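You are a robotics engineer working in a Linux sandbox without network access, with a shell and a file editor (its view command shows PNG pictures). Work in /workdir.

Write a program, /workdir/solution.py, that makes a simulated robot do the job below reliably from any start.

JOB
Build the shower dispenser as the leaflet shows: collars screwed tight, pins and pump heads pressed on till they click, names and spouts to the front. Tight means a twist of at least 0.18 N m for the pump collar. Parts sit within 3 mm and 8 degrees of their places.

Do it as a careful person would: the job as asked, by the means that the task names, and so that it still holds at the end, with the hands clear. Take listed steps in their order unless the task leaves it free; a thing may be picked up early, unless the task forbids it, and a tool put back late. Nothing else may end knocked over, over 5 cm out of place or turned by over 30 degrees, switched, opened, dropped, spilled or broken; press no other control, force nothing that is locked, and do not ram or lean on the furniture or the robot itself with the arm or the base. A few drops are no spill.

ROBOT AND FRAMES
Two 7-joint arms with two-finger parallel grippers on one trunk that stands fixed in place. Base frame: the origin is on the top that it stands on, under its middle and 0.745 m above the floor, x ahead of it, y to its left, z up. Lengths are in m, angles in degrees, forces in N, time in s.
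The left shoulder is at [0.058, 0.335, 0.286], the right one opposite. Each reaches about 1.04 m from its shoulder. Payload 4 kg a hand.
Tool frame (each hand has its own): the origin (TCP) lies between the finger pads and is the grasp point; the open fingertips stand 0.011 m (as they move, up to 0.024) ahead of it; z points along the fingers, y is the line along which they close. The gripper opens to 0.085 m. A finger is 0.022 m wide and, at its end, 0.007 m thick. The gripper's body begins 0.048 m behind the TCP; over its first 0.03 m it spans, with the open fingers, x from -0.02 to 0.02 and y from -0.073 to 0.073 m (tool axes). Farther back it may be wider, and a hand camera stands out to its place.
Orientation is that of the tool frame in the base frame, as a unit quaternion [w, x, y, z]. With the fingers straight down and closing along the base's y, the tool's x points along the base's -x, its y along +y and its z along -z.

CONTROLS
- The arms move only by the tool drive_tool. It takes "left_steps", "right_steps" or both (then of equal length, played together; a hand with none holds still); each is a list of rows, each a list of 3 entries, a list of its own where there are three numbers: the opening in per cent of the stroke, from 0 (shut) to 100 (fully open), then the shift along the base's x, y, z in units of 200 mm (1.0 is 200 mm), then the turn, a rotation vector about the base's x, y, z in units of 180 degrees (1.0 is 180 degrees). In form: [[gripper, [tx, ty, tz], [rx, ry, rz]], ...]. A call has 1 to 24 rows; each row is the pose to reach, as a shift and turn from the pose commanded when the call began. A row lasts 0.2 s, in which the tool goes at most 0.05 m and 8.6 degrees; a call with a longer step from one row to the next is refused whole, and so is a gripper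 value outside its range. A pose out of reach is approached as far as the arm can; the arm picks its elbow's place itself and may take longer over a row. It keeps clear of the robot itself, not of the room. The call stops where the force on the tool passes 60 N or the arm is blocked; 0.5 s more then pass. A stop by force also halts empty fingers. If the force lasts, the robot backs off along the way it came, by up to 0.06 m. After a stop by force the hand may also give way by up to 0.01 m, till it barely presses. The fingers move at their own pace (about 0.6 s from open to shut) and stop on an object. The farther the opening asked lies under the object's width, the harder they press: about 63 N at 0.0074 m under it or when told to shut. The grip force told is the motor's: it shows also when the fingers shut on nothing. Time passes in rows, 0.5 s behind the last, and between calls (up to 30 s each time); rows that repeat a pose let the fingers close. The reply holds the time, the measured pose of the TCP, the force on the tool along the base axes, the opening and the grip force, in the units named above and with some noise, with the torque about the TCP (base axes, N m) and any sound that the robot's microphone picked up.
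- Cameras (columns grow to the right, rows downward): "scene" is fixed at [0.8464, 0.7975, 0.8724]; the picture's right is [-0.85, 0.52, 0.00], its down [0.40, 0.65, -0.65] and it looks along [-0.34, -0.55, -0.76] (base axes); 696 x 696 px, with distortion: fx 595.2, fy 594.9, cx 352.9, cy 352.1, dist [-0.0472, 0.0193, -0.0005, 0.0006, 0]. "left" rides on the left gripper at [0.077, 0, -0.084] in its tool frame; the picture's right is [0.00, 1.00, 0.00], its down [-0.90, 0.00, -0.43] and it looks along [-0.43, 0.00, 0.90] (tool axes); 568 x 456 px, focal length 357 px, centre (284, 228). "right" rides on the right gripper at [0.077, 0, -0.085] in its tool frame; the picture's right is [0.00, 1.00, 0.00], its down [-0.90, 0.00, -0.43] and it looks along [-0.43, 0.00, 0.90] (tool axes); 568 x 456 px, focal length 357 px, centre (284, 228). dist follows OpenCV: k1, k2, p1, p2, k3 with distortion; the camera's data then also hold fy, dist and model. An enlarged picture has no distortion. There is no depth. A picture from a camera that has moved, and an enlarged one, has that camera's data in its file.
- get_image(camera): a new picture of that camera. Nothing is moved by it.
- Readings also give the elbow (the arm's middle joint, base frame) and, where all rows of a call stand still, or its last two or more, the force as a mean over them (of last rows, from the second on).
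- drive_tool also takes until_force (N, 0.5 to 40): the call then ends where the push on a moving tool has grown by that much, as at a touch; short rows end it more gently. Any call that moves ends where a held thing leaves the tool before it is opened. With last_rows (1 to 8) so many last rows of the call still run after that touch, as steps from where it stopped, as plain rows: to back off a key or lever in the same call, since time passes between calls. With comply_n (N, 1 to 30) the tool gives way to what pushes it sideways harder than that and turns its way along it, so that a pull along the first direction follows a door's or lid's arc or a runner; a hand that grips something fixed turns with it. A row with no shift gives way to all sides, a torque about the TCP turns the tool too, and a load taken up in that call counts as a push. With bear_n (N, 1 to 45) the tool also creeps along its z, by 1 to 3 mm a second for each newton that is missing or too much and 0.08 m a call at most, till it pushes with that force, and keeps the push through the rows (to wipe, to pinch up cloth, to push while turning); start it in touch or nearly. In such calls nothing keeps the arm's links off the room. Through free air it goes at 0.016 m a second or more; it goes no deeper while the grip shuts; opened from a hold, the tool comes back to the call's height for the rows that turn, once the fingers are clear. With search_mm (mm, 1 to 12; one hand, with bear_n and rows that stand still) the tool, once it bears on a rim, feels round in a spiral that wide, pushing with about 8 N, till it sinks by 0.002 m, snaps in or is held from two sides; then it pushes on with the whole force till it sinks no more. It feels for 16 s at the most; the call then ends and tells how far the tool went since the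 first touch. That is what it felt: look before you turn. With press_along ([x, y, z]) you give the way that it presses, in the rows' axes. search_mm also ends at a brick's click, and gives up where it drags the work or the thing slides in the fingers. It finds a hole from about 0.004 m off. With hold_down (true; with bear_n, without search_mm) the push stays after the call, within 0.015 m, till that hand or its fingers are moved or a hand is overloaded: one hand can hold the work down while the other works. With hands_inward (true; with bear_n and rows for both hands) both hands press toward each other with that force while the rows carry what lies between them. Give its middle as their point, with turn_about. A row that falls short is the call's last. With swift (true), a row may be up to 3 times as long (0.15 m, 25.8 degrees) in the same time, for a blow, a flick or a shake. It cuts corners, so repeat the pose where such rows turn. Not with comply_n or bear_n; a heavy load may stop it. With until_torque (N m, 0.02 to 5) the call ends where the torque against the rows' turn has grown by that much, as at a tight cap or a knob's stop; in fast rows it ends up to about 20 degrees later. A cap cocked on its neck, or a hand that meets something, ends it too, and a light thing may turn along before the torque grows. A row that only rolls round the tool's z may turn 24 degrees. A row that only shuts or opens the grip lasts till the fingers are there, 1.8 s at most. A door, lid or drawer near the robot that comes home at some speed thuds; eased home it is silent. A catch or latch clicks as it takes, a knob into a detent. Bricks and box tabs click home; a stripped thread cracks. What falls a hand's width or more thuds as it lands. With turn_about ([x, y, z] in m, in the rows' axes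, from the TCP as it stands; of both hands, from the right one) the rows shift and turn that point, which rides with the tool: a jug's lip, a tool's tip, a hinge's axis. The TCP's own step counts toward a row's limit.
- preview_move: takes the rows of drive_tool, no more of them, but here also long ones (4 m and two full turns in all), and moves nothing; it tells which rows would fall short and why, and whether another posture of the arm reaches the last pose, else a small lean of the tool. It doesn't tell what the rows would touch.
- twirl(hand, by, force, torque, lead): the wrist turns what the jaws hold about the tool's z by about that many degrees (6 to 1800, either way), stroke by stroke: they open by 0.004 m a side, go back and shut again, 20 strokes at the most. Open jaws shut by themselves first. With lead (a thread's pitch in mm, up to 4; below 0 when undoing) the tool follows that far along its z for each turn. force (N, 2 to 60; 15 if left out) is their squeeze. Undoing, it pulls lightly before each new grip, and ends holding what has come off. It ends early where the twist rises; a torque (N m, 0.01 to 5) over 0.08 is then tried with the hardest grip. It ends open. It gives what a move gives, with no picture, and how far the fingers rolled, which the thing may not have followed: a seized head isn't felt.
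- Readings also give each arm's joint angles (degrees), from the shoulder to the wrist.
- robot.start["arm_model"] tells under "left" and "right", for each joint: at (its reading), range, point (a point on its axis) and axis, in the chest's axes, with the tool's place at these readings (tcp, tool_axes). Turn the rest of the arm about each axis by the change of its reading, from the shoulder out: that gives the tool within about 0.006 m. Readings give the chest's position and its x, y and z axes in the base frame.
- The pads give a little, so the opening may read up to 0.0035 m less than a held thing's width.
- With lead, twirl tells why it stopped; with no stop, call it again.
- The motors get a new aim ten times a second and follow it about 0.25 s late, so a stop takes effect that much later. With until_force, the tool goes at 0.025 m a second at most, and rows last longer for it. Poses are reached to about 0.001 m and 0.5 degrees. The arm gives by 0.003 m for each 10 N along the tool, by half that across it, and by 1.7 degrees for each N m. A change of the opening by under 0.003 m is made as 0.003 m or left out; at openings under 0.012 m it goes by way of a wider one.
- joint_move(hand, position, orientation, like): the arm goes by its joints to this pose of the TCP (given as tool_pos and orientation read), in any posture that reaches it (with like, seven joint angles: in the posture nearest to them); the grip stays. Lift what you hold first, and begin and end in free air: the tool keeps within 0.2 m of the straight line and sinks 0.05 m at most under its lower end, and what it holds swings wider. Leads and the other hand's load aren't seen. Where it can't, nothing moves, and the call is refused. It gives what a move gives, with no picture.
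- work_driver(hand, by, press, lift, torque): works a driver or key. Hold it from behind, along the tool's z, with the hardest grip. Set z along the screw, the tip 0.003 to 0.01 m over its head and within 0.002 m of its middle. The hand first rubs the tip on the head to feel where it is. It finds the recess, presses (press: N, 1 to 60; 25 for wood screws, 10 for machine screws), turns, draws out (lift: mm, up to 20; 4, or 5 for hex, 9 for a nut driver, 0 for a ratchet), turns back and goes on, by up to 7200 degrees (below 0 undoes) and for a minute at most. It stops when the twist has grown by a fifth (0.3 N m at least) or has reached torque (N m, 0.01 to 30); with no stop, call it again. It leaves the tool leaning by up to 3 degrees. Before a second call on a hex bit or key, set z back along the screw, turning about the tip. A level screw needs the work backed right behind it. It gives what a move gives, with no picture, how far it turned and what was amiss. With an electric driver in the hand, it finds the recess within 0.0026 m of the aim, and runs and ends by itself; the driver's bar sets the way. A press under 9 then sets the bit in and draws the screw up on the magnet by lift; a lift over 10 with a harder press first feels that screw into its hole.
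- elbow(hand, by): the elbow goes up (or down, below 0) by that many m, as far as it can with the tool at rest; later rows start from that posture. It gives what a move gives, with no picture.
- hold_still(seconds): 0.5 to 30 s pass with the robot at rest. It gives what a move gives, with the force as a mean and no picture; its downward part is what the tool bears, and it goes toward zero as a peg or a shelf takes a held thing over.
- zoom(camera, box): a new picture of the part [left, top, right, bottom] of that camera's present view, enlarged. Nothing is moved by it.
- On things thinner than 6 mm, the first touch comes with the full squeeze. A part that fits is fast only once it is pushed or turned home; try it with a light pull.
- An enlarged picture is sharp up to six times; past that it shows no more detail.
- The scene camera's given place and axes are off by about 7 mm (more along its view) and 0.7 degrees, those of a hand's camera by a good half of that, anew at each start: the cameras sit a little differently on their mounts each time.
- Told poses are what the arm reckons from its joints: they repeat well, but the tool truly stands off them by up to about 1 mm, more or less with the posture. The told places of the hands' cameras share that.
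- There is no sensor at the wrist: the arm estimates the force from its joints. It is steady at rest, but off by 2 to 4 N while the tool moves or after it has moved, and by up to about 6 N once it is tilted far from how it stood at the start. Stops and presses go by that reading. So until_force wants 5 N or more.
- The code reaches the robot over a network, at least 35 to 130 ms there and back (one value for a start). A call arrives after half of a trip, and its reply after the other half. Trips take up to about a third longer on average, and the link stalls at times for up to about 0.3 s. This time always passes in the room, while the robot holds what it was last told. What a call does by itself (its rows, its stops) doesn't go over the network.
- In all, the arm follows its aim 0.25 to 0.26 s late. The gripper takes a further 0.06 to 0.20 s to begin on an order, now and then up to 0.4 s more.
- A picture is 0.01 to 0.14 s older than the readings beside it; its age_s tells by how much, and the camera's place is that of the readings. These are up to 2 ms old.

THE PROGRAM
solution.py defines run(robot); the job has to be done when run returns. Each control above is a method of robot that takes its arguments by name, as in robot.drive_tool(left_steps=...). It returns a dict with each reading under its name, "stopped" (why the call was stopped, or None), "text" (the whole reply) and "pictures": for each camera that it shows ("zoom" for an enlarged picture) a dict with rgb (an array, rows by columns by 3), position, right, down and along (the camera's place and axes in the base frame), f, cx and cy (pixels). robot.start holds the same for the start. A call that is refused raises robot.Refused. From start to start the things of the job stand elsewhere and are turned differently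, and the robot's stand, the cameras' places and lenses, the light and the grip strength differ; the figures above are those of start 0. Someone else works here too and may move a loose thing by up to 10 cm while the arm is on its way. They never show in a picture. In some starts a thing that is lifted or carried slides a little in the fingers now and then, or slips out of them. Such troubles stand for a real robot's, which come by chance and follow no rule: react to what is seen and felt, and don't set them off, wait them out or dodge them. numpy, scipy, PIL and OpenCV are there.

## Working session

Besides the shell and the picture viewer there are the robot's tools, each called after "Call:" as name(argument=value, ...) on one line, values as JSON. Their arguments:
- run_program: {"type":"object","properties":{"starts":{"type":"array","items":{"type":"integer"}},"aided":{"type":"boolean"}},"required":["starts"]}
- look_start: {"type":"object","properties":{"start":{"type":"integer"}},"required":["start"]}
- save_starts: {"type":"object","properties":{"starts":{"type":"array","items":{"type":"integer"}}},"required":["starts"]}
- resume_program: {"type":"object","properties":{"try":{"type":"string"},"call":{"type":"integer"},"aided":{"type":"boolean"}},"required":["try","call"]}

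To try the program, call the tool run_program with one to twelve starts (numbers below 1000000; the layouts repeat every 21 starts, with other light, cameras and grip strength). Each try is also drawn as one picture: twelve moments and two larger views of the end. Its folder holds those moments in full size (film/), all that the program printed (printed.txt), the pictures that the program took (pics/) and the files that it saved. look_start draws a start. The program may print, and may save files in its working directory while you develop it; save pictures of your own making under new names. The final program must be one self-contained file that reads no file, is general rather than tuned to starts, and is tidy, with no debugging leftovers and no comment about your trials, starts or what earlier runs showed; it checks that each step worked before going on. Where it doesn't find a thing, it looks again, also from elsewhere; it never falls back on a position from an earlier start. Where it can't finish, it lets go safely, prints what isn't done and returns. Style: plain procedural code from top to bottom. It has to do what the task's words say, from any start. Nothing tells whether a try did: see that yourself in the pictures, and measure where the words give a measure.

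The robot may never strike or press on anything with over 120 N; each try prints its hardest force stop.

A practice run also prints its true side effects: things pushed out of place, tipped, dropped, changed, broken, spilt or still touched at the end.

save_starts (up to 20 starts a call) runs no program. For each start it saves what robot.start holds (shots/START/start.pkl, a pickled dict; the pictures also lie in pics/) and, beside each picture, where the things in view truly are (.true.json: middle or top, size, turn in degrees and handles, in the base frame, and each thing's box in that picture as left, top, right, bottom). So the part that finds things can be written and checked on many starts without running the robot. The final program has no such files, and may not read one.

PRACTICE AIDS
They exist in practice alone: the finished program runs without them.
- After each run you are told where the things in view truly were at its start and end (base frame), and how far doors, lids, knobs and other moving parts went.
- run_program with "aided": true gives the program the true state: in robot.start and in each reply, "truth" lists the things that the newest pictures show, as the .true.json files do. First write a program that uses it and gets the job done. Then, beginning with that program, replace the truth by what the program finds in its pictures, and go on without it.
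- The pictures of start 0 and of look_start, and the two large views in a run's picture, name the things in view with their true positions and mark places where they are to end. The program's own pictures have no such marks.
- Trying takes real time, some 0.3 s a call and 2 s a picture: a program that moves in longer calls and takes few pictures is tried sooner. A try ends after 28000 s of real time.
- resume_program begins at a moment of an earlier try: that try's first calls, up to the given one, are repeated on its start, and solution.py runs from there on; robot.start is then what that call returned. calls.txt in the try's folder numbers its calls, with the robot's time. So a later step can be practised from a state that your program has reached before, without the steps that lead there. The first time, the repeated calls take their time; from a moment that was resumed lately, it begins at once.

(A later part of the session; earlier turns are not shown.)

View /workdir/ov1.png

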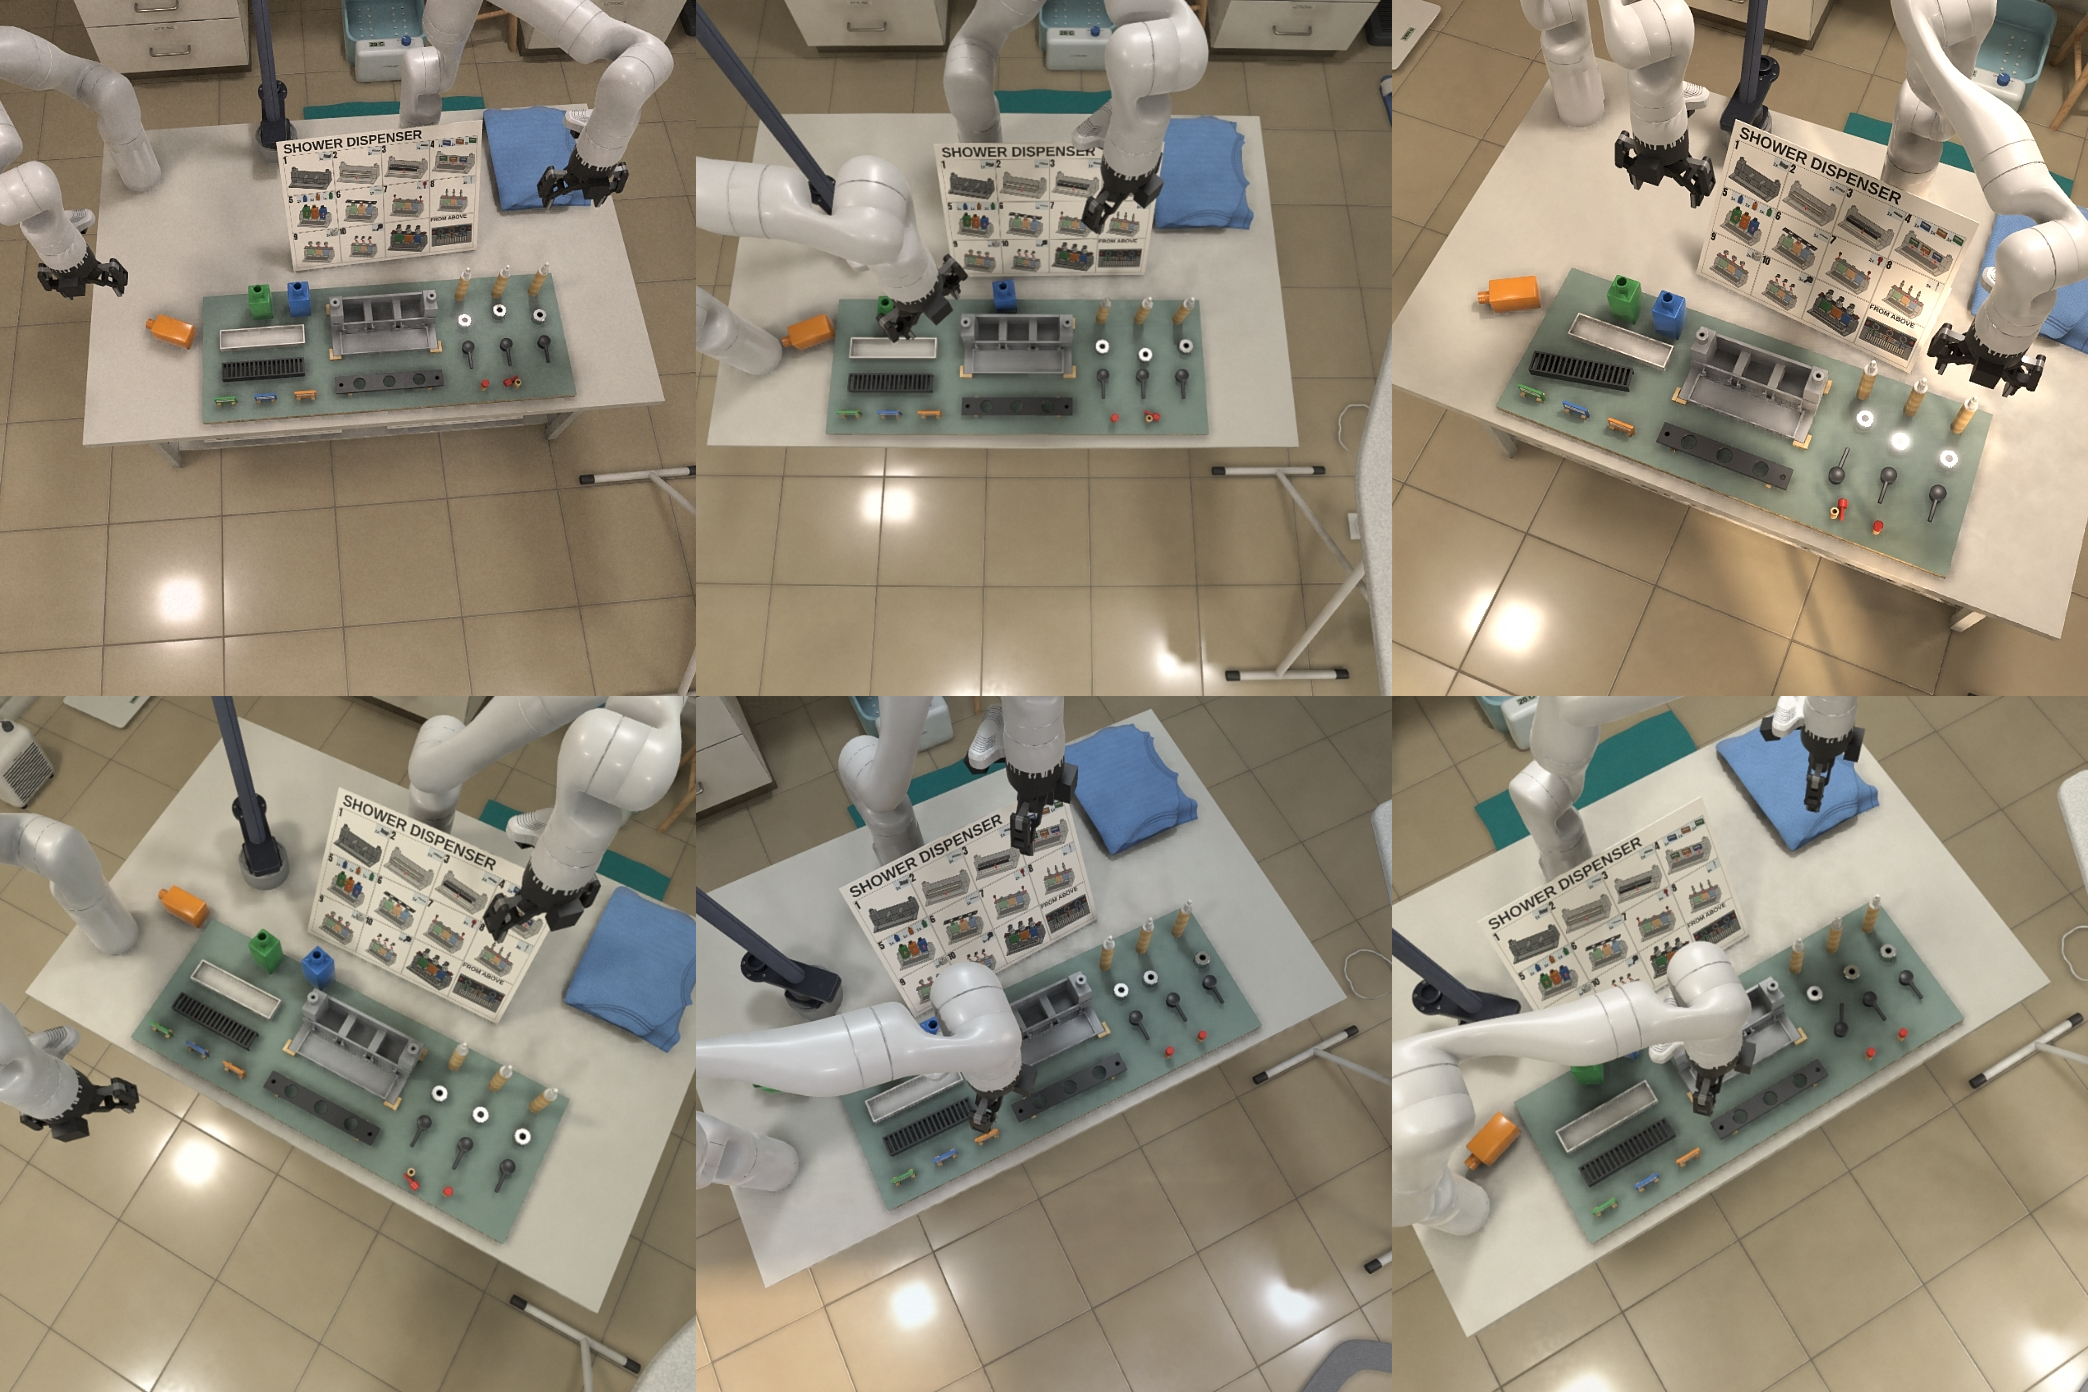

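View /workdir/ov2.png

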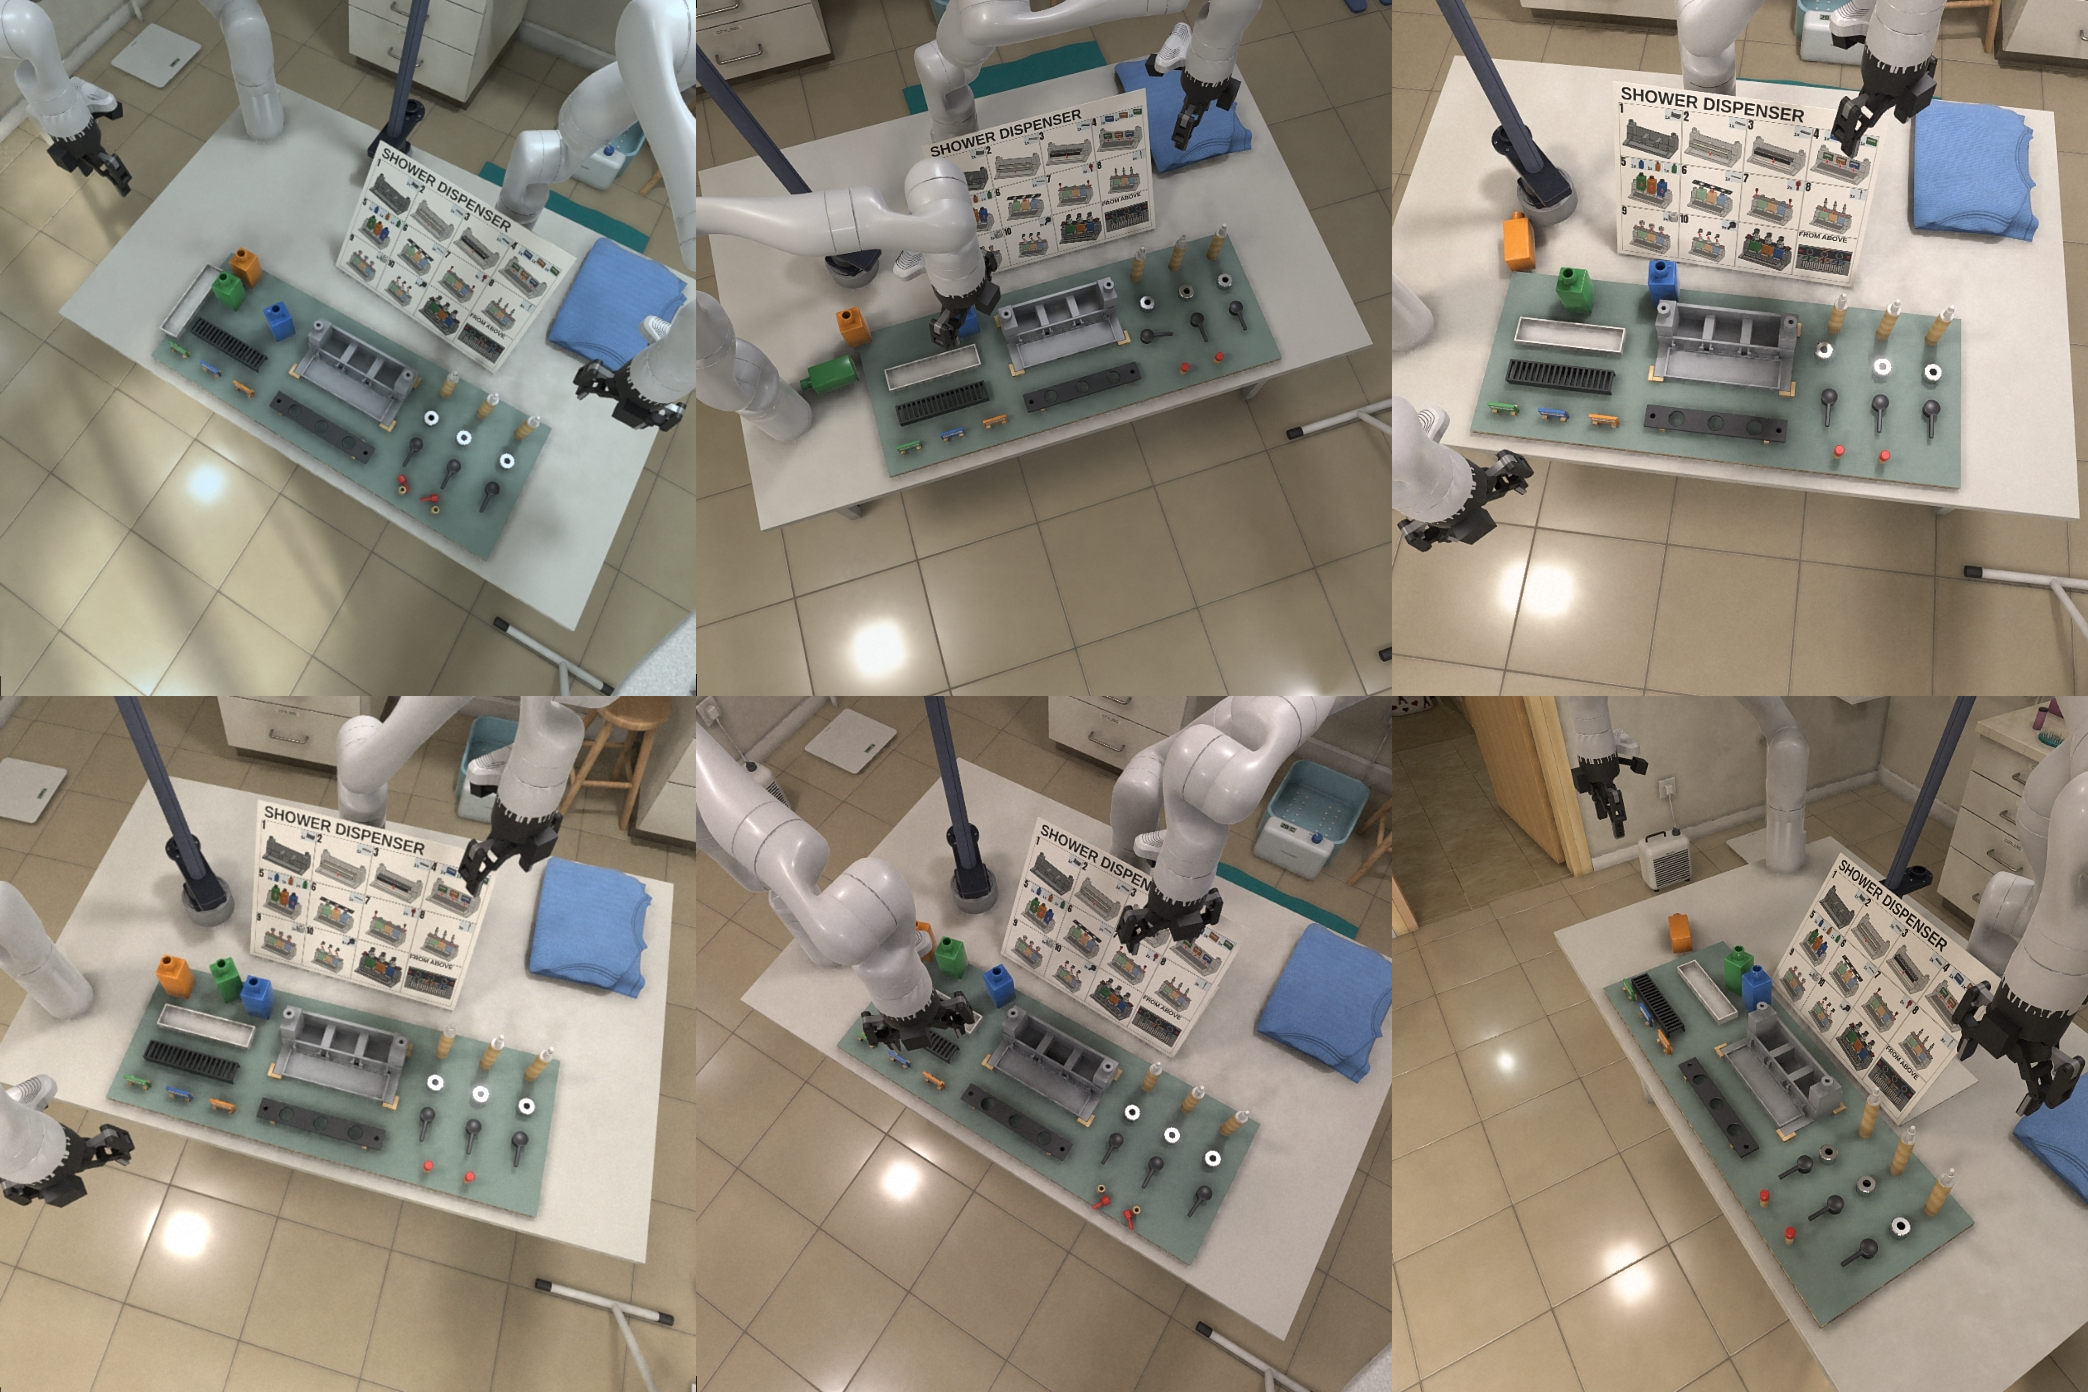

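Call:
save_starts(starts=[12,13,14,15,16,17,18,19,20,21,22,23])

```text
shots/12: start.pkl, pics/000_scene.true.json, pics/000_right.true.json, pics/000_left.true.json
shots/13: start.pkl, pics/000_scene.true.json, pics/000_right.true.json, pics/000_left.true.json
shots/14: start.pkl, pics/000_scene.true.json, pics/000_right.true.json, pics/000_left.true.json
shots/15: start.pkl, pics/000_scene.true.json, pics/000_right.true.json, pics/000_left.true.json
shots/16: start.pkl, pics/000_scene.true.json, pics/000_right.true.json, pics/000_left.true.json
shots/17: start.pkl, pics/000_scene.true.json, pics/000_right.true.json, pics/000_left.true.json
shots/18: start.pkl, pics/000_scene.true.json, pics/000_right.true.json, pics/000_left.true.json
shots/19: start.pkl, pics/000_scene.true.json, pics/000_right.true.json, pics/000_left.true.json
shots/20: start.pkl, pics/000_scene.true.json, pics/000_right.true.json, pics/000_left.true.json
shots/21: start.pkl, pics/000_scene.true.json, pics/000_right.true.json, pics/000_left.true.json
shots/22: start.pkl, pics/000_scene.true.json, pics/000_right.true.json, pics/000_left.true.json
shots/23: start.pkl, pics/000_scene.true.json, pics/000_right.true.json, pics/000_left.true.json
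```

```bash
cd /workdir; cat > rect.py <<'E'
import pickle,sys,json,numpy as np,cv2
from PIL import Image
def things(i):
    seen={}
    for c in ['scene','left','right']:
        for t in json.load(open(f'/workdir/shots/{i}/pics/000_{c}.true.json'))['things']:
            seen[(t['name'],tuple(t['centre']))]=t
    return list(seen.values())
def rect(i,res=0.0015):
    s=pickle.load(open(f'shots/{i}/start.pkl','rb'));p=s['pictures']['scene']
    b=[t for t in things(i) if t['name']=='locking bar'][0]
    a=np.radians(b['yaw']);u=np.array([np.cos(a),np.sin(a),0]);v=np.array([np.sin(a),-np.cos(a),0])
    o=np.array(b['centre']);o[2]=0.02
    U,V=np.meshgrid(np.arange(-.58,.45,res),np.arange(-.33,.1,res))
    P=o+U[...,None]*u+V[...,None]*v-p['position']
    x=P@p['right']/(P@p['along']);y=P@p['down']/(P@p['along']);r2=x*x+y*y;k=p['dist'];d=1+k[0]*r2+k[1]*r2*r2
    im=cv2.remap(p['rgb'],(x*d*p['f']+p['cx']).astype('f4'),(y*d*p['f']+p['cy']).astype('f4'),cv2.INTER_CUBIC)
    cv2.putText(im,'%d %s %s'%(i,b['centre'][:2],b['yaw']),(5,15),0,.5,(255,0,0),1)
    return im
if __name__=='__main__':
    ims=[rect(int(i)) for i in sys.argv[2:]]
    Image.fromarray(np.vstack([np.hstack(ims[k:k+3]) for k in range(0,len(ims),3)])).save(sys.argv[1])
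E
python3 rect.py ov3.png 12 13 14 15 16 17 18 19 20 21 22 23
python3 - <<'E'
from rect import *
for i in range(24):
    T=things(i)
    b=[t for t in T if t['name']=='locking bar'][0]
    a=np.radians(b['yaw']);u=np.array([np.cos(a),np.sin(a),0]);v=np.array([np.sin(a),-np.cos(a),0])
    out=[]
    for t in sorted(T,key=lambda t:t['name']):
        d=np.array(t['centre'])-b['centre']
        if t['name'] in('locking bar',): continue
        y=(t['yaw']-b['yaw']+180)%360-180
        if y==0 and t['tilt']==0 and t['name'] in('dosing pump','name plate','pump head','pump collar'): continue
        out.append('%s(%d,%d,%d%s)'%(t['name'].split()[-1],round(d@u*1e3),round(d@v*1e3),y,' T%d'%t['tilt'] if t['tilt'] else ''))
    print(i,b['centre'][:2],b['yaw'],' '.join(out))
E
```

```text
0 [0.59, 0.26] 90.0 grid(-276,-18,-180) trough(-260,-122,0) collar(180,-108,95) bottle(-242,-190,-69) bottle(-462,-163,-111 T90) bottle(-175,-190,0)
1 [0.64, 0.21] 90.0 grid(-260,-48,0) trough(-260,-122,0) collar(254,-143,96) bottle(-257,-190,0) bottle(-459,-154,-114 T90) bottle(-175,-190,0)
2 [0.53, -0.021] 45.0 grid(-260,-47,0) trough(-260,-122,0) collar(264,-107,84) bottle(-257,-190,0) bottle(-445,-153,111 T90) bottle(-27,-223,7)
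3 [0.64, 0.21] 90.0 grid(-280,-52,11) trough(-242,-128,0) collar(192,-142,106) head(180,-53,177) bottle(-257,-190,0) bottle(-464,-139,-151 T90) bottle(-175,-190,0)
4 [0.53, -0.021] 45.0 grid(-260,-47,0) trough(-260,-122,0) bottle(-237,-207,-9) bottle(-458,-228,-126 T90) bottle(-131,-224,-105)
5 [0.53, -0.021] 45.0 grid(-260,-47,0) trough(-260,-122,0) collar(239,-123,99) collar(350,-114,-91) bottle(-476,-255,-109 T90) bottle(-175,-190,0)
6 [0.53, -0.021] 45.0 grid(-260,-47,0) trough(-260,-122,0) head(190,-58,145) bottle(-246,-209,-28) bottle(-458,-185,21 T90) bottle(-163,-218,43)
7 [0.64, 0.21] 90.0 grid(-260,-48,0) trough(-387,-92,-88) collar(248,-123,-159) bottle(-315,-140,-88) bottle(-316,-203,-89) bottle(-185,-136,58)
8 [0.53, -0.021] 45.0 grid(-260,-47,0) trough(-260,-122,0) head(170,-57,77) bottle(-456,-165,-177 T90) bottle(-382,-233,1) bottle(-175,-190,0)
9 [0.53, -0.021] 45.0 grid(-260,-47,0) trough(-260,-122,0) collar(160,-143,-14) bottle(-257,-190,0) bottle(-389,-293,16 T90) bottle(-114,-220,-84)
10 [0.53, -0.021] 45.0 grid(-260,-47,0) trough(-260,-122,0) bottle(-243,-209,-49) bottle(-339,-190,0) bottle(-175,-190,0)
11 [0.53, -0.021] 45.0 grid(-260,-47,0) trough(-260,-122,0) bottle(-286,-209,12) bottle(-364,-209,20) bottle(-168,-206,155)
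12 [0.53, -0.021] 45.0 grid(-260,-47,0) trough(-260,-122,0) collar(241,-131,-35) bottle(-257,-190,0) bottle(-328,-206,147) bottle(-171,-215,175)
13 [0.566, -0.057] 45.0 grid(-260,-49,0) trough(-260,-122,0) head(171,-48,-91) bottle(-175,-190,0)
14 [0.64, 0.21] 90.0 grid(-260,-48,0) trough(-260,-122,0) collar(194,-138,64) bottle(-463,-153,-103 T90) bottle(-367,-311,173 T90) bottle(-164,-219,127)
15 [0.64, 0.21] 90.0 grid(-277,-41,-176) trough(-260,-122,0) collar(157,-111,43) bottle(-240,-209,-109) bottle(-358,-218,71) bottle(-175,-190,0)
16 [0.566, -0.057] 45.0 grid(-260,-49,0) trough(-260,-122,0) collar(264,-108,96) head(191,-54,-167) bottle(-257,-190,0) bottle(-378,-213,91) bottle(-124,-223,101)
17 [0.64, 0.21] 90.0 grid(-260,-48,0) trough(-331,-108,-1) collar(243,-133,-89) bottle(-257,-190,0) bottle(-370,-206,71) bottle(-175,-190,0)
18 [0.64, 0.21] 90.0 grid(-260,-48,0) trough(-260,-122,0) collar(182,-145,174) head(182,-30,-12) bottle(-332,-200,-171) bottle(-461,-27,128 T90) bottle(-55,-224,76)
19 [0.53, -0.021] 45.0 grid(-260,-47,0) trough(-260,-122,0) collar(260,-138,12) bottle(-243,-194,-75) bottle(-349,-221,89) bottle(-175,-190,0)
20 [0.53, -0.021] 45.0 grid(-260,-47,0) trough(-260,-122,0) collar(171,-112,-49) head(256,-71,93) bottle(-279,-197,170) bottle(-429,-315,-161 T90) bottle(-175,-190,0)
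21 [0.59, 0.26] 90.0 grid(-276,-18,-180) trough(-260,-122,0) collar(180,-108,95) bottle(-242,-190,-69) bottle(-462,-163,-111 T90) bottle(-175,-190,0)
22 [0.64, 0.21] 90.0 grid(-260,-48,0) trough(-260,-122,0) collar(254,-143,96) bottle(-257,-190,0) bottle(-459,-154,-114 T90) bottle(-175,-190,0)
23 [0.53, -0.021] 45.0 grid(-260,-47,0) trough(-260,-122,0) collar(264,-107,84) bottle(-257,-190,0) bottle(-445,-153,111 T90) bottle(-27,-223,7)
```

View /workdir/ov3.png

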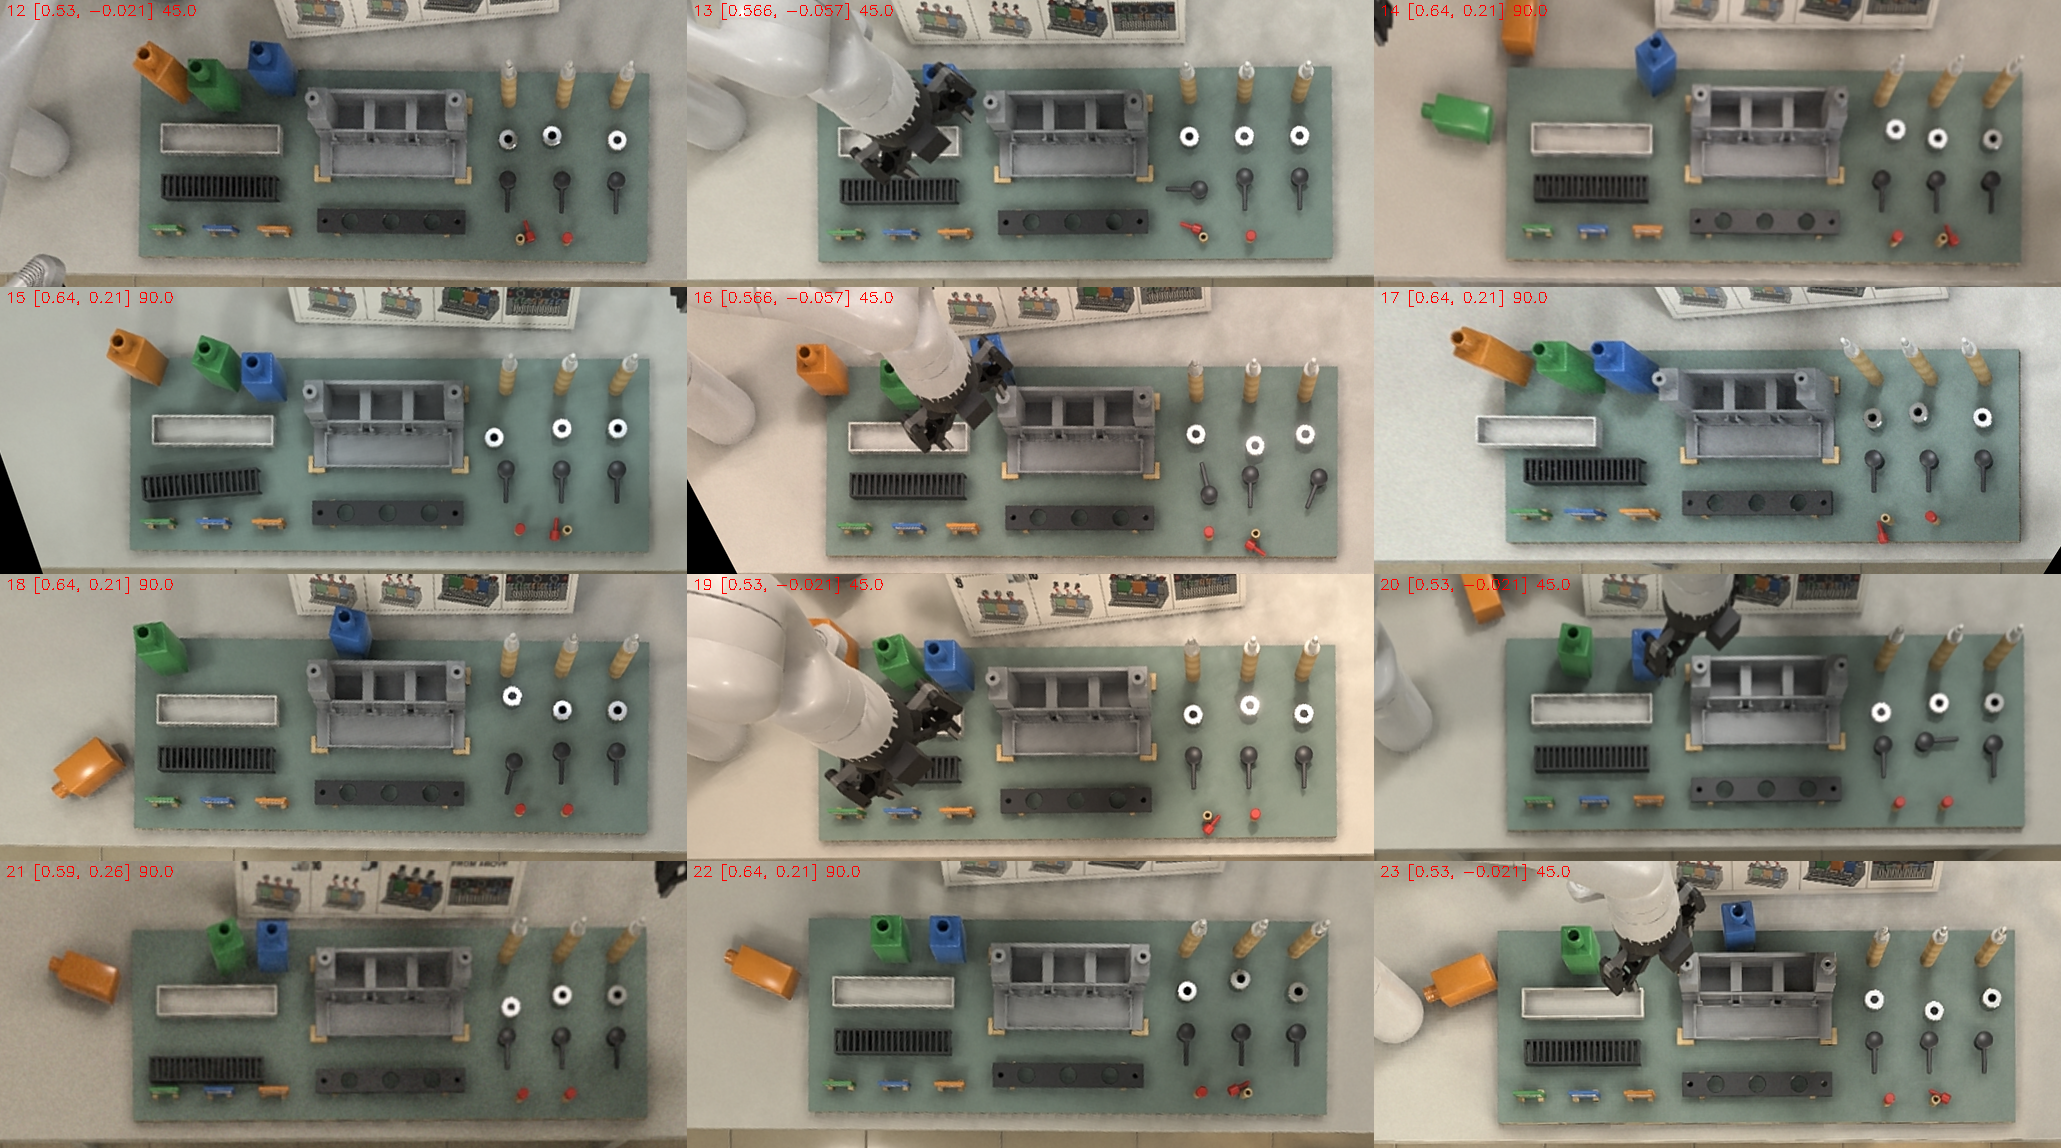

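```bash
cd /workdir; cat > solution.py <<'E'
import numpy as np, pickle, time
from PIL import Image
from scipy.spatial.transform import Rotation as Ro
def run(robot):
    s=robot.start
    print(s['arm_model'])
    r=robot.drive_tool(left_steps=[[100,[0,0.2*k,0],[0,0,0]] for k in range(1,6)])
    print(r['text']); print(r.keys(), r['pictures'].keys())
    for i in range(4):
        for j in range(3):
            x=220+i*65;y=100+j*56
            r=robot.zoom(camera='scene',box=[x-10,y-8,x+80,y+82])
            Image.fromarray(r['pictures']['zoom']['rgb']).save('z_%d%d.png'%(j,i))
    r=robot.preview_move(left_steps=[[100,[0,0,0],[0,0,0.2*k]] for k in range(1,11)])
    print(r)
    r=robot.preview_move(left_steps=[[100,[0,0,0],[0,0,-0.2*k]] for k in range(1,11)])
    print(r)
    r=robot.preview_move(left_steps=[[100,[0.2*k,0,-1],[0,0,0]] for k in range(1,11)])
    print(r)
    r=robot.get_image(camera='left')
    print({k:v for k,v in r.items() if k!='pictures'})
    r=robot.zoom(camera='left',box=[100,100,200,150])
    print({k:v for k,v in r['pictures']['zoom'].items() if k!='rgb'}, r['pictures']['zoom']['rgb'].shape)
    r=robot.zoom(camera='left',box=[100,100,200,300])
    print({k:v for k,v in r['pictures']['zoom'].items() if k!='rgb'}, r['pictures']['zoom']['rgb'].shape)
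    r=robot.zoom(camera='left',box=[100.5,100.5,300,300])
    print({k:v for k,v in r['pictures']['zoom'].items() if k!='rgb'}, r['pictures']['zoom']['rgb'].shape)
    r=robot.zoom(camera='left',box=[0,0,568,456])
    print({k:v for k,v in r['pictures']['zoom'].items() if k!='rgb'}, r['pictures']['zoom']['rgb'].shape)
E
```

```text
(no output)
```

Call:
run_program(starts=[9])

```text
start 9: the program ran to its end; ended at 8 s after 21 calls; force stops 0; side effects: none; picture: runs/004_start9/film.png
truly, at the start (base frame, m): refill bottle middle [0.214, -0.069, 0.064], turned 45.0 degrees; name plate middle [0.301, -0.272, 0.027], turned 45.0 degrees; dosing pump middle [0.52, 0.237, 0.078], turned 45.0 degrees; refill bottle middle [0.048, -0.089, 0.022], turned 61.0 degrees; name plate middle [0.417, -0.156, 0.027], turned 45.0 degrees; dosing pump middle [0.578, 0.295, 0.078], turned 45.0 degrees; refill bottle middle [0.294, 0.054, 0.064], turned -39.0 degrees; name plate middle [0.359, -0.214, 0.027], turned 45.0 degrees; dosing pump middle [0.636, 0.353, 0.078], turned 45.0 degrees; locking bar middle [0.53, -0.021, 0.025], turned 45.0 degrees; drip trough middle [0.26, -0.119, 0.02], turned 45.0 degrees; drip grid middle [0.313, -0.171, 0.023], turned 45.0 degrees; pump collar middle [0.542, 0.193, 0.022], turned 31.0 degrees; pump head middle [0.621, 0.135, 0.021], turned 45.0 degrees; pump collar middle [0.624, 0.249, 0.022], turned 45.0 degrees; pump head middle [0.679, 0.193, 0.021], turned 45.0 degrees
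truly, at the end (base frame, m): refill bottle middle [0.214, -0.069, 0.064], turned 45.0 degrees; name plate middle [0.301, -0.272, 0.027], turned 45.0 degrees; dosing pump middle [0.52, 0.237, 0.078], turned 45.0 degrees; refill bottle middle [0.048, -0.089, 0.022], turned 61.0 degrees; name plate middle [0.417, -0.156, 0.027], turned 45.0 degrees; dosing pump middle [0.578, 0.295, 0.078], turned 45.0 degrees; refill bottle middle [0.294, 0.054, 0.064], turned -39.0 degrees; name plate middle [0.359, -0.214, 0.027], turned 45.0 degrees; dosing pump middle [0.636, 0.353, 0.078], turned 45.0 degrees; locking bar middle [0.53, -0.021, 0.025], turned 45.0 degrees; drip trough middle [0.26, -0.119, 0.02], turned 45.0 degrees; drip grid middle [0.313, -0.171, 0.023], turned 45.0 degrees; pump collar middle [0.542, 0.193, 0.022], turned 31.0 degrees; pump head middle [0.621, 0.135, 0.021], turned 45.0 degrees; pump collar middle [0.624, 0.249, 0.022], turned 45.0 degrees; pump head middle [0.679, 0.193, 0.021], turned 45.0 degrees
force', 'left_joint angles', 'left_elbow', 'right_tool_pos', 'right_orientation', 'right_ft_force', 'right_moment', 'right_gripper_width', 'right_gripper_force', 'right_joint angles', 'right_elbow', "left joints allow a turn about the tool's z of", 'chest position', 'chest axes', 'pictures']) dict_keys([])
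{'stopped': None, 'text': 'every row is in reach', 'every row is in reach': '', 'pictures': {}}
{'stopped': None, 'text': 'left hand would fall short: row 1, 2, 3, 4, 5, 6 (row 1: joint 6, 7 at its end (1 is at the shoulder); short by 0.001 m and 14.0 degrees; another posture of the arm reaches the last pose)', 'left hand would fall short': 'row 1, 2, 3, 4, 5, 6 (row 1: joint 6, 7 at its end (1 is at the shoulder); short by 0.001 m and 14.0 degrees; another posture of the arm reaches the last pose)', 'pictures': {}}
{'stopped': None, 'text': 'left hand would fall short: row 7, 8, 9, 10 (row 7: joint 7 at its end (1 is at the shoulder); short by 0.006 m and 0.0 degrees; no clear posture reaches the last pose from here; it does with the tool turned by [21.0, -21.0, 0.0] degrees about the base axes)', 'left hand would fall short': 'row 7, 8, 9, 10 (row 7: joint 7 at its end (1 is at the shoulder); short by 0.006 m and 0.0 degrees; no clear posture reaches the last pose from here; it does with the tool turned by [21.0, -21.0, 0.0] degrees about the base axes)', 'pictures': {}}
{'stopped': None, 'text': 'taken', 'taken': ''}
{'position': array([0.3533, 0.5336, 0.4419]), 'right': array([-5.e-04,  1.e+00,  4.e-04]), 'down': array([9.014e-01, 2.000e-04, 4.329e-01]), 'along': array([ 4.329e-01,  6.000e-04, -9.014e-01]), 'f': 2027.6, 'cx': 1045.1, 'cy': 813.0, 'age_s': 0.031} (456, 568, 3)
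{'position': array([0.3533, 0.5336, 0.4419]), 'right': array([-4.e-04,  1.e+00,  4.e-04]), 'down': array([9.014e-01, 2.000e-04, 4.329e-01]), 'along': array([ 4.329e-01,  6.000e-04, -9.014e-01]), 'f': 813.9, 'cx': 589.5, 'cy': 291.8, 'age_s': 0.041} (456, 568, 3)
{'position': array([0.3533, 0.5336, 0.4419]), 'right': array([-5.e-04,  1.e+00,  4.e-04]), 'down': array([9.014e-01, 2.000e-04, 4.329e-01]), 'along': array([ 4.329e-01,  6.000e-04, -9.014e-01]), 'f': 816.0, 'cx': 475.4, 'cy': 291.4, 'age_s': 0.051} (456, 568, 3)
{'position': array([0.3532, 0.5336, 0.442 ]), 'right': array([-5.e-04,  1.e+00,  4.e-04]), 'down': array([9.014e-01, 2.000e-04, 4.329e-01]), 'along': array([ 4.329e-01,  6.000e-04, -9.014e-01]), 'f': 357.0, 'cx': 284.0, 'cy': 228.0, 'age_s': 0.027} (456, 568, 3)
```

```bash
cd /workdir; cat runs/002_start9/printed.txt; cat runs/002_start9/calls.txt | tail -12; python3 - <<'E'
from PIL import Image
im=Image.new('RGB',(2000,1500))
for i in range(4):
    for j in range(3):
        im.paste(Image.open('/workdir/runs/002_start9/z_%d%d.png'%(j,i)).resize((500,500),Image.LANCZOS),(500*i,500*j))
im.save('/workdir/leaf.png')
E
```

```text
cat: runs/002_start9/printed.txt: No such file or directory
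cat: runs/002_start9/calls.txt: No such file or directory
Traceback (most recent call last):
  File "<stdin>", line 5, in <module>
FileNotFoundError: [Errno 2] No such file or directory: '/workdir/runs/002_start9/z_00.png'
```

View /workdir/leaf.png

```text
The path /workdir/leaf.png does not exist. Please provide a valid path.
```

```bash
cd /workdir; ls runs; head -c 4500 runs/004_start9/printed.txt; cat runs/004_start9/calls.txt | tail -12; python3 - <<'E'
from PIL import Image
im=Image.new('RGB',(2000,1500))
for i in range(4):
    for j in range(3):
        im.paste(Image.open('/workdir/runs/004_start9/z_%d%d.png'%(j,i)).resize((500,500),Image.LANCZOS),(500*i,500*j))
im.save('/workdir/leaf.png')
E
```

```text
001_start0
004_start9
{'left': {'at': [121.2, -38.93, 76.07, 90.4, 38.1, 98.32, 137.56], 'range': [[-175.0, 175.0], [-126.0, 126.0], [-175.0, 175.0], [2.0, 145.0], [-175.0, 175.0], [-117.0, 117.0], [-175.0, 175.0]], 'point': [[0.06, 0.33, -0.1283], [0.0646, 0.3272, 0.0], [0.1385, 0.437, 0.1637], [0.2032, 0.5467, 0.3312], [0.3517, 0.4044, 0.3655], [0.429, 0.3337, 0.381], [0.4291, 0.3335, 0.2135]], 'axis': [[0.0, 0.0, -1.0], [0.8553, -0.5181, 0.0], [0.3256, 0.5375, 0.7779], [0.5971, 0.521, -0.6099], [0.7308, -0.6668, 0.1458], [0.674, 0.7388, 0.0007], [0.0012, -0.0002, -1.0]], 'slides': [False, False, False, False, False, False, False], 'tcp': [0.4293, 0.3335, 0.0715], 'tool_axes': [[-1.0, -0.0011, -0.0012], [-0.0011, 1.0, -0.0002], [0.0012, -0.0002, -1.0]]}, 'right': {'at': [34.95, 26.81, 53.39, 93.8, -22.59, 70.86, -156.99], 'range': [[-175.0, 175.0], [-126.0, 126.0], [-175.0, 175.0], [2.0, 145.0], [-175.0, 175.0], [-117.0, 117.0], [-175.0, 175.0]], 'point': [[0.06, -0.33, -0.1283], [0.0631, -0.3344, 0.0], [0.1445, -0.2853, 0.1878], [0.2239, -0.2252, 0.3732],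 [0.4067, -0.2965, 0.3027], [0.4989, -0.3355, 0.268], [0.4991, -0.3352, 0.1005]], 'axis': [[0.0, 0.0, 1.0], [-0.5728, 0.8197, 0.0], [-0.3698, -0.2584, -0.8925], [0.2457, 0.8992, -0.3621], [-0.8696, 0.3695, 0.3275], [0.3914, 0.9202, 0.0009], [-0.0007, -0.0006, 1.0]], 'slides': [False, False, False, False, False, False, False], 'tcp': [0.4992, -0.3351, -0.0415], 'tool_axes': [[-1.0, 0.0005, -0.0007], [0.0005, 1.0, 0.0006], [0.0007, 0.0006, -1.0]]}}
time_s: 1.8
left_tool_pos: [0.429, 0.5338, 0.3575]
left_orientation: [0.001, -0.001, 1.0, -0.002]
left_ft_force: [1.1, -0.6, 0.6]
left_moment: [-0.04, 0.13, -0.09]
left_gripper_width: 0.0851
left_gripper_force: 0.1
left_joint angles: [104.7, -49.9, 72.9, 81.3, 50.4, 108.6, 160.9]
left_elbow: [0.15, 0.6351, 0.5611]
right_tool_pos: [0.499, -0.3349, 0.2442]
right_orientation: [0.0, 0.0, 1.0, 0.0]
right_ft_force: [0.0, -0.6, 0.8]
right_moment: [0.05, 0.03, -0.04]
right_gripper_width: 0.0851
right_gripper_force: 0.1
right_joint angles: [34.9, 26.8, 53.4, 93.8, -22.6, 70.9, -157.0]
right_elbow: [0.2239, -0.2248, 0.6591]
left joints allow a turn about the tool's z of: [20.0, -360.0]
chest position: [-0.0, 0.0, 0.2857]
chest axes: [[1.0, 0.0001, 0.0], [-0.0001, 1.0, 0.0], [0.0, 0.0, 1.0]]
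dict_keys(['stopped', 'text', 'time_s', 'left_tool_pos', 'left_orientation', 'left_ft_force', 'left_moment', 'left_gripper_width', 'left_gripper_force', 'left_joint angles', 'left_elbow', 'right_tool_pos', 'right_orientation', 'right_ft_force', 'right_moment', 'right_gripper_width', 'right_gripper_force', 'right_joint angles', 'right_elbow', "left joints allow a turn about the tool's z of", 'chest position', 'chest axes', 'pictures']) dict_keys([])
{'stopped': None, 'text': 'every row is in reach', 'every row is in reach': '', 'pictures': {}}
{'stopped': None, 'text': 'left hand would fall short: row 1, 2, 3, 4, 5, 6 (row 1: joint 6, 7 at its end (1 is at the shoulder); short by 0.001 m and 14.0 degrees; another posture of the arm reaches the last pose)', 'left hand would fall short': 'row 1, 2, 3, 4, 5, 6 (row 1: joint 6, 7 at its end (1 is at the shoulder); short by 0.001 m and 14.0 degrees; another posture of the arm reaches the last pose)', 'pictures': {}}
{'stopped': None, 'text': 'left hand would fall short: row 7, 8, 9, 10 (row 7: joint 7 at its end (1 is at the shoulder); short by 0.006 m and 0.0 degrees; no clear posture reaches the last pose from here; it does with the tool turned by [21.0, -21.0, 0.0] degrees about the base axes)', 'left hand would fall short': 'row 7, 8, 9, 10 (row 7: joint 7 at its end (1 is at the shoulder); short by 0.006 m and 0.0 degrees; no clear posture reaches the last pose from here; it does with the tool turned by [21.0, -21.0, 0.0] degrees about the base axes)', 'pictures': {}}
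{'stopped': None, 'text': 'taken', 'taken': ''}
{'position': array([0.3533, 0.5336, 0.4419]), 'right': array([-5.e-04,  1.e+00,  4.e-04]), 'down': array([9.014e-01, 2.000e-04, 4.329e-01]), 'along': array([ 4.329e-01,  6.000e-04, -9.014e-01]), 'f': 2027.6, 'cx': 1045.1, 'cy': 813.0, 'age_s': 0.031} (456, 568, 3)
{'position': array([0.3533, 0.5336, 0.4419]), 'right': array([-4.e-04,  1.e+00,  4.e-04]), 'down': array([9.014e-01, 2.000e-04, 4.329e-01]), 'along': array([ 4.329e-01,  6.000e-04, -9.014e-01]), 'f': 813.9, 'cx': 589.5, 'cy': 291.8, 'age_s': 0.041} (456, 568, 3)
{'position': array([0.3533, 0.5336, 0.4419]), 'right': array([-5.e-04,  1.e+00,  4.e-010 5.2 s zoom
11 5.6 s zoom
12 6.0 s zoom
13 6.4 s zoom
14 6.8 s preview_move
15 6.9 s preview_move
16 7.0 s preview_move
17 7.1 s get_image
18 7.2 s zoom
19 7.3 s zoom
20 7.4 s zoom
21 7.5 s zoom
```

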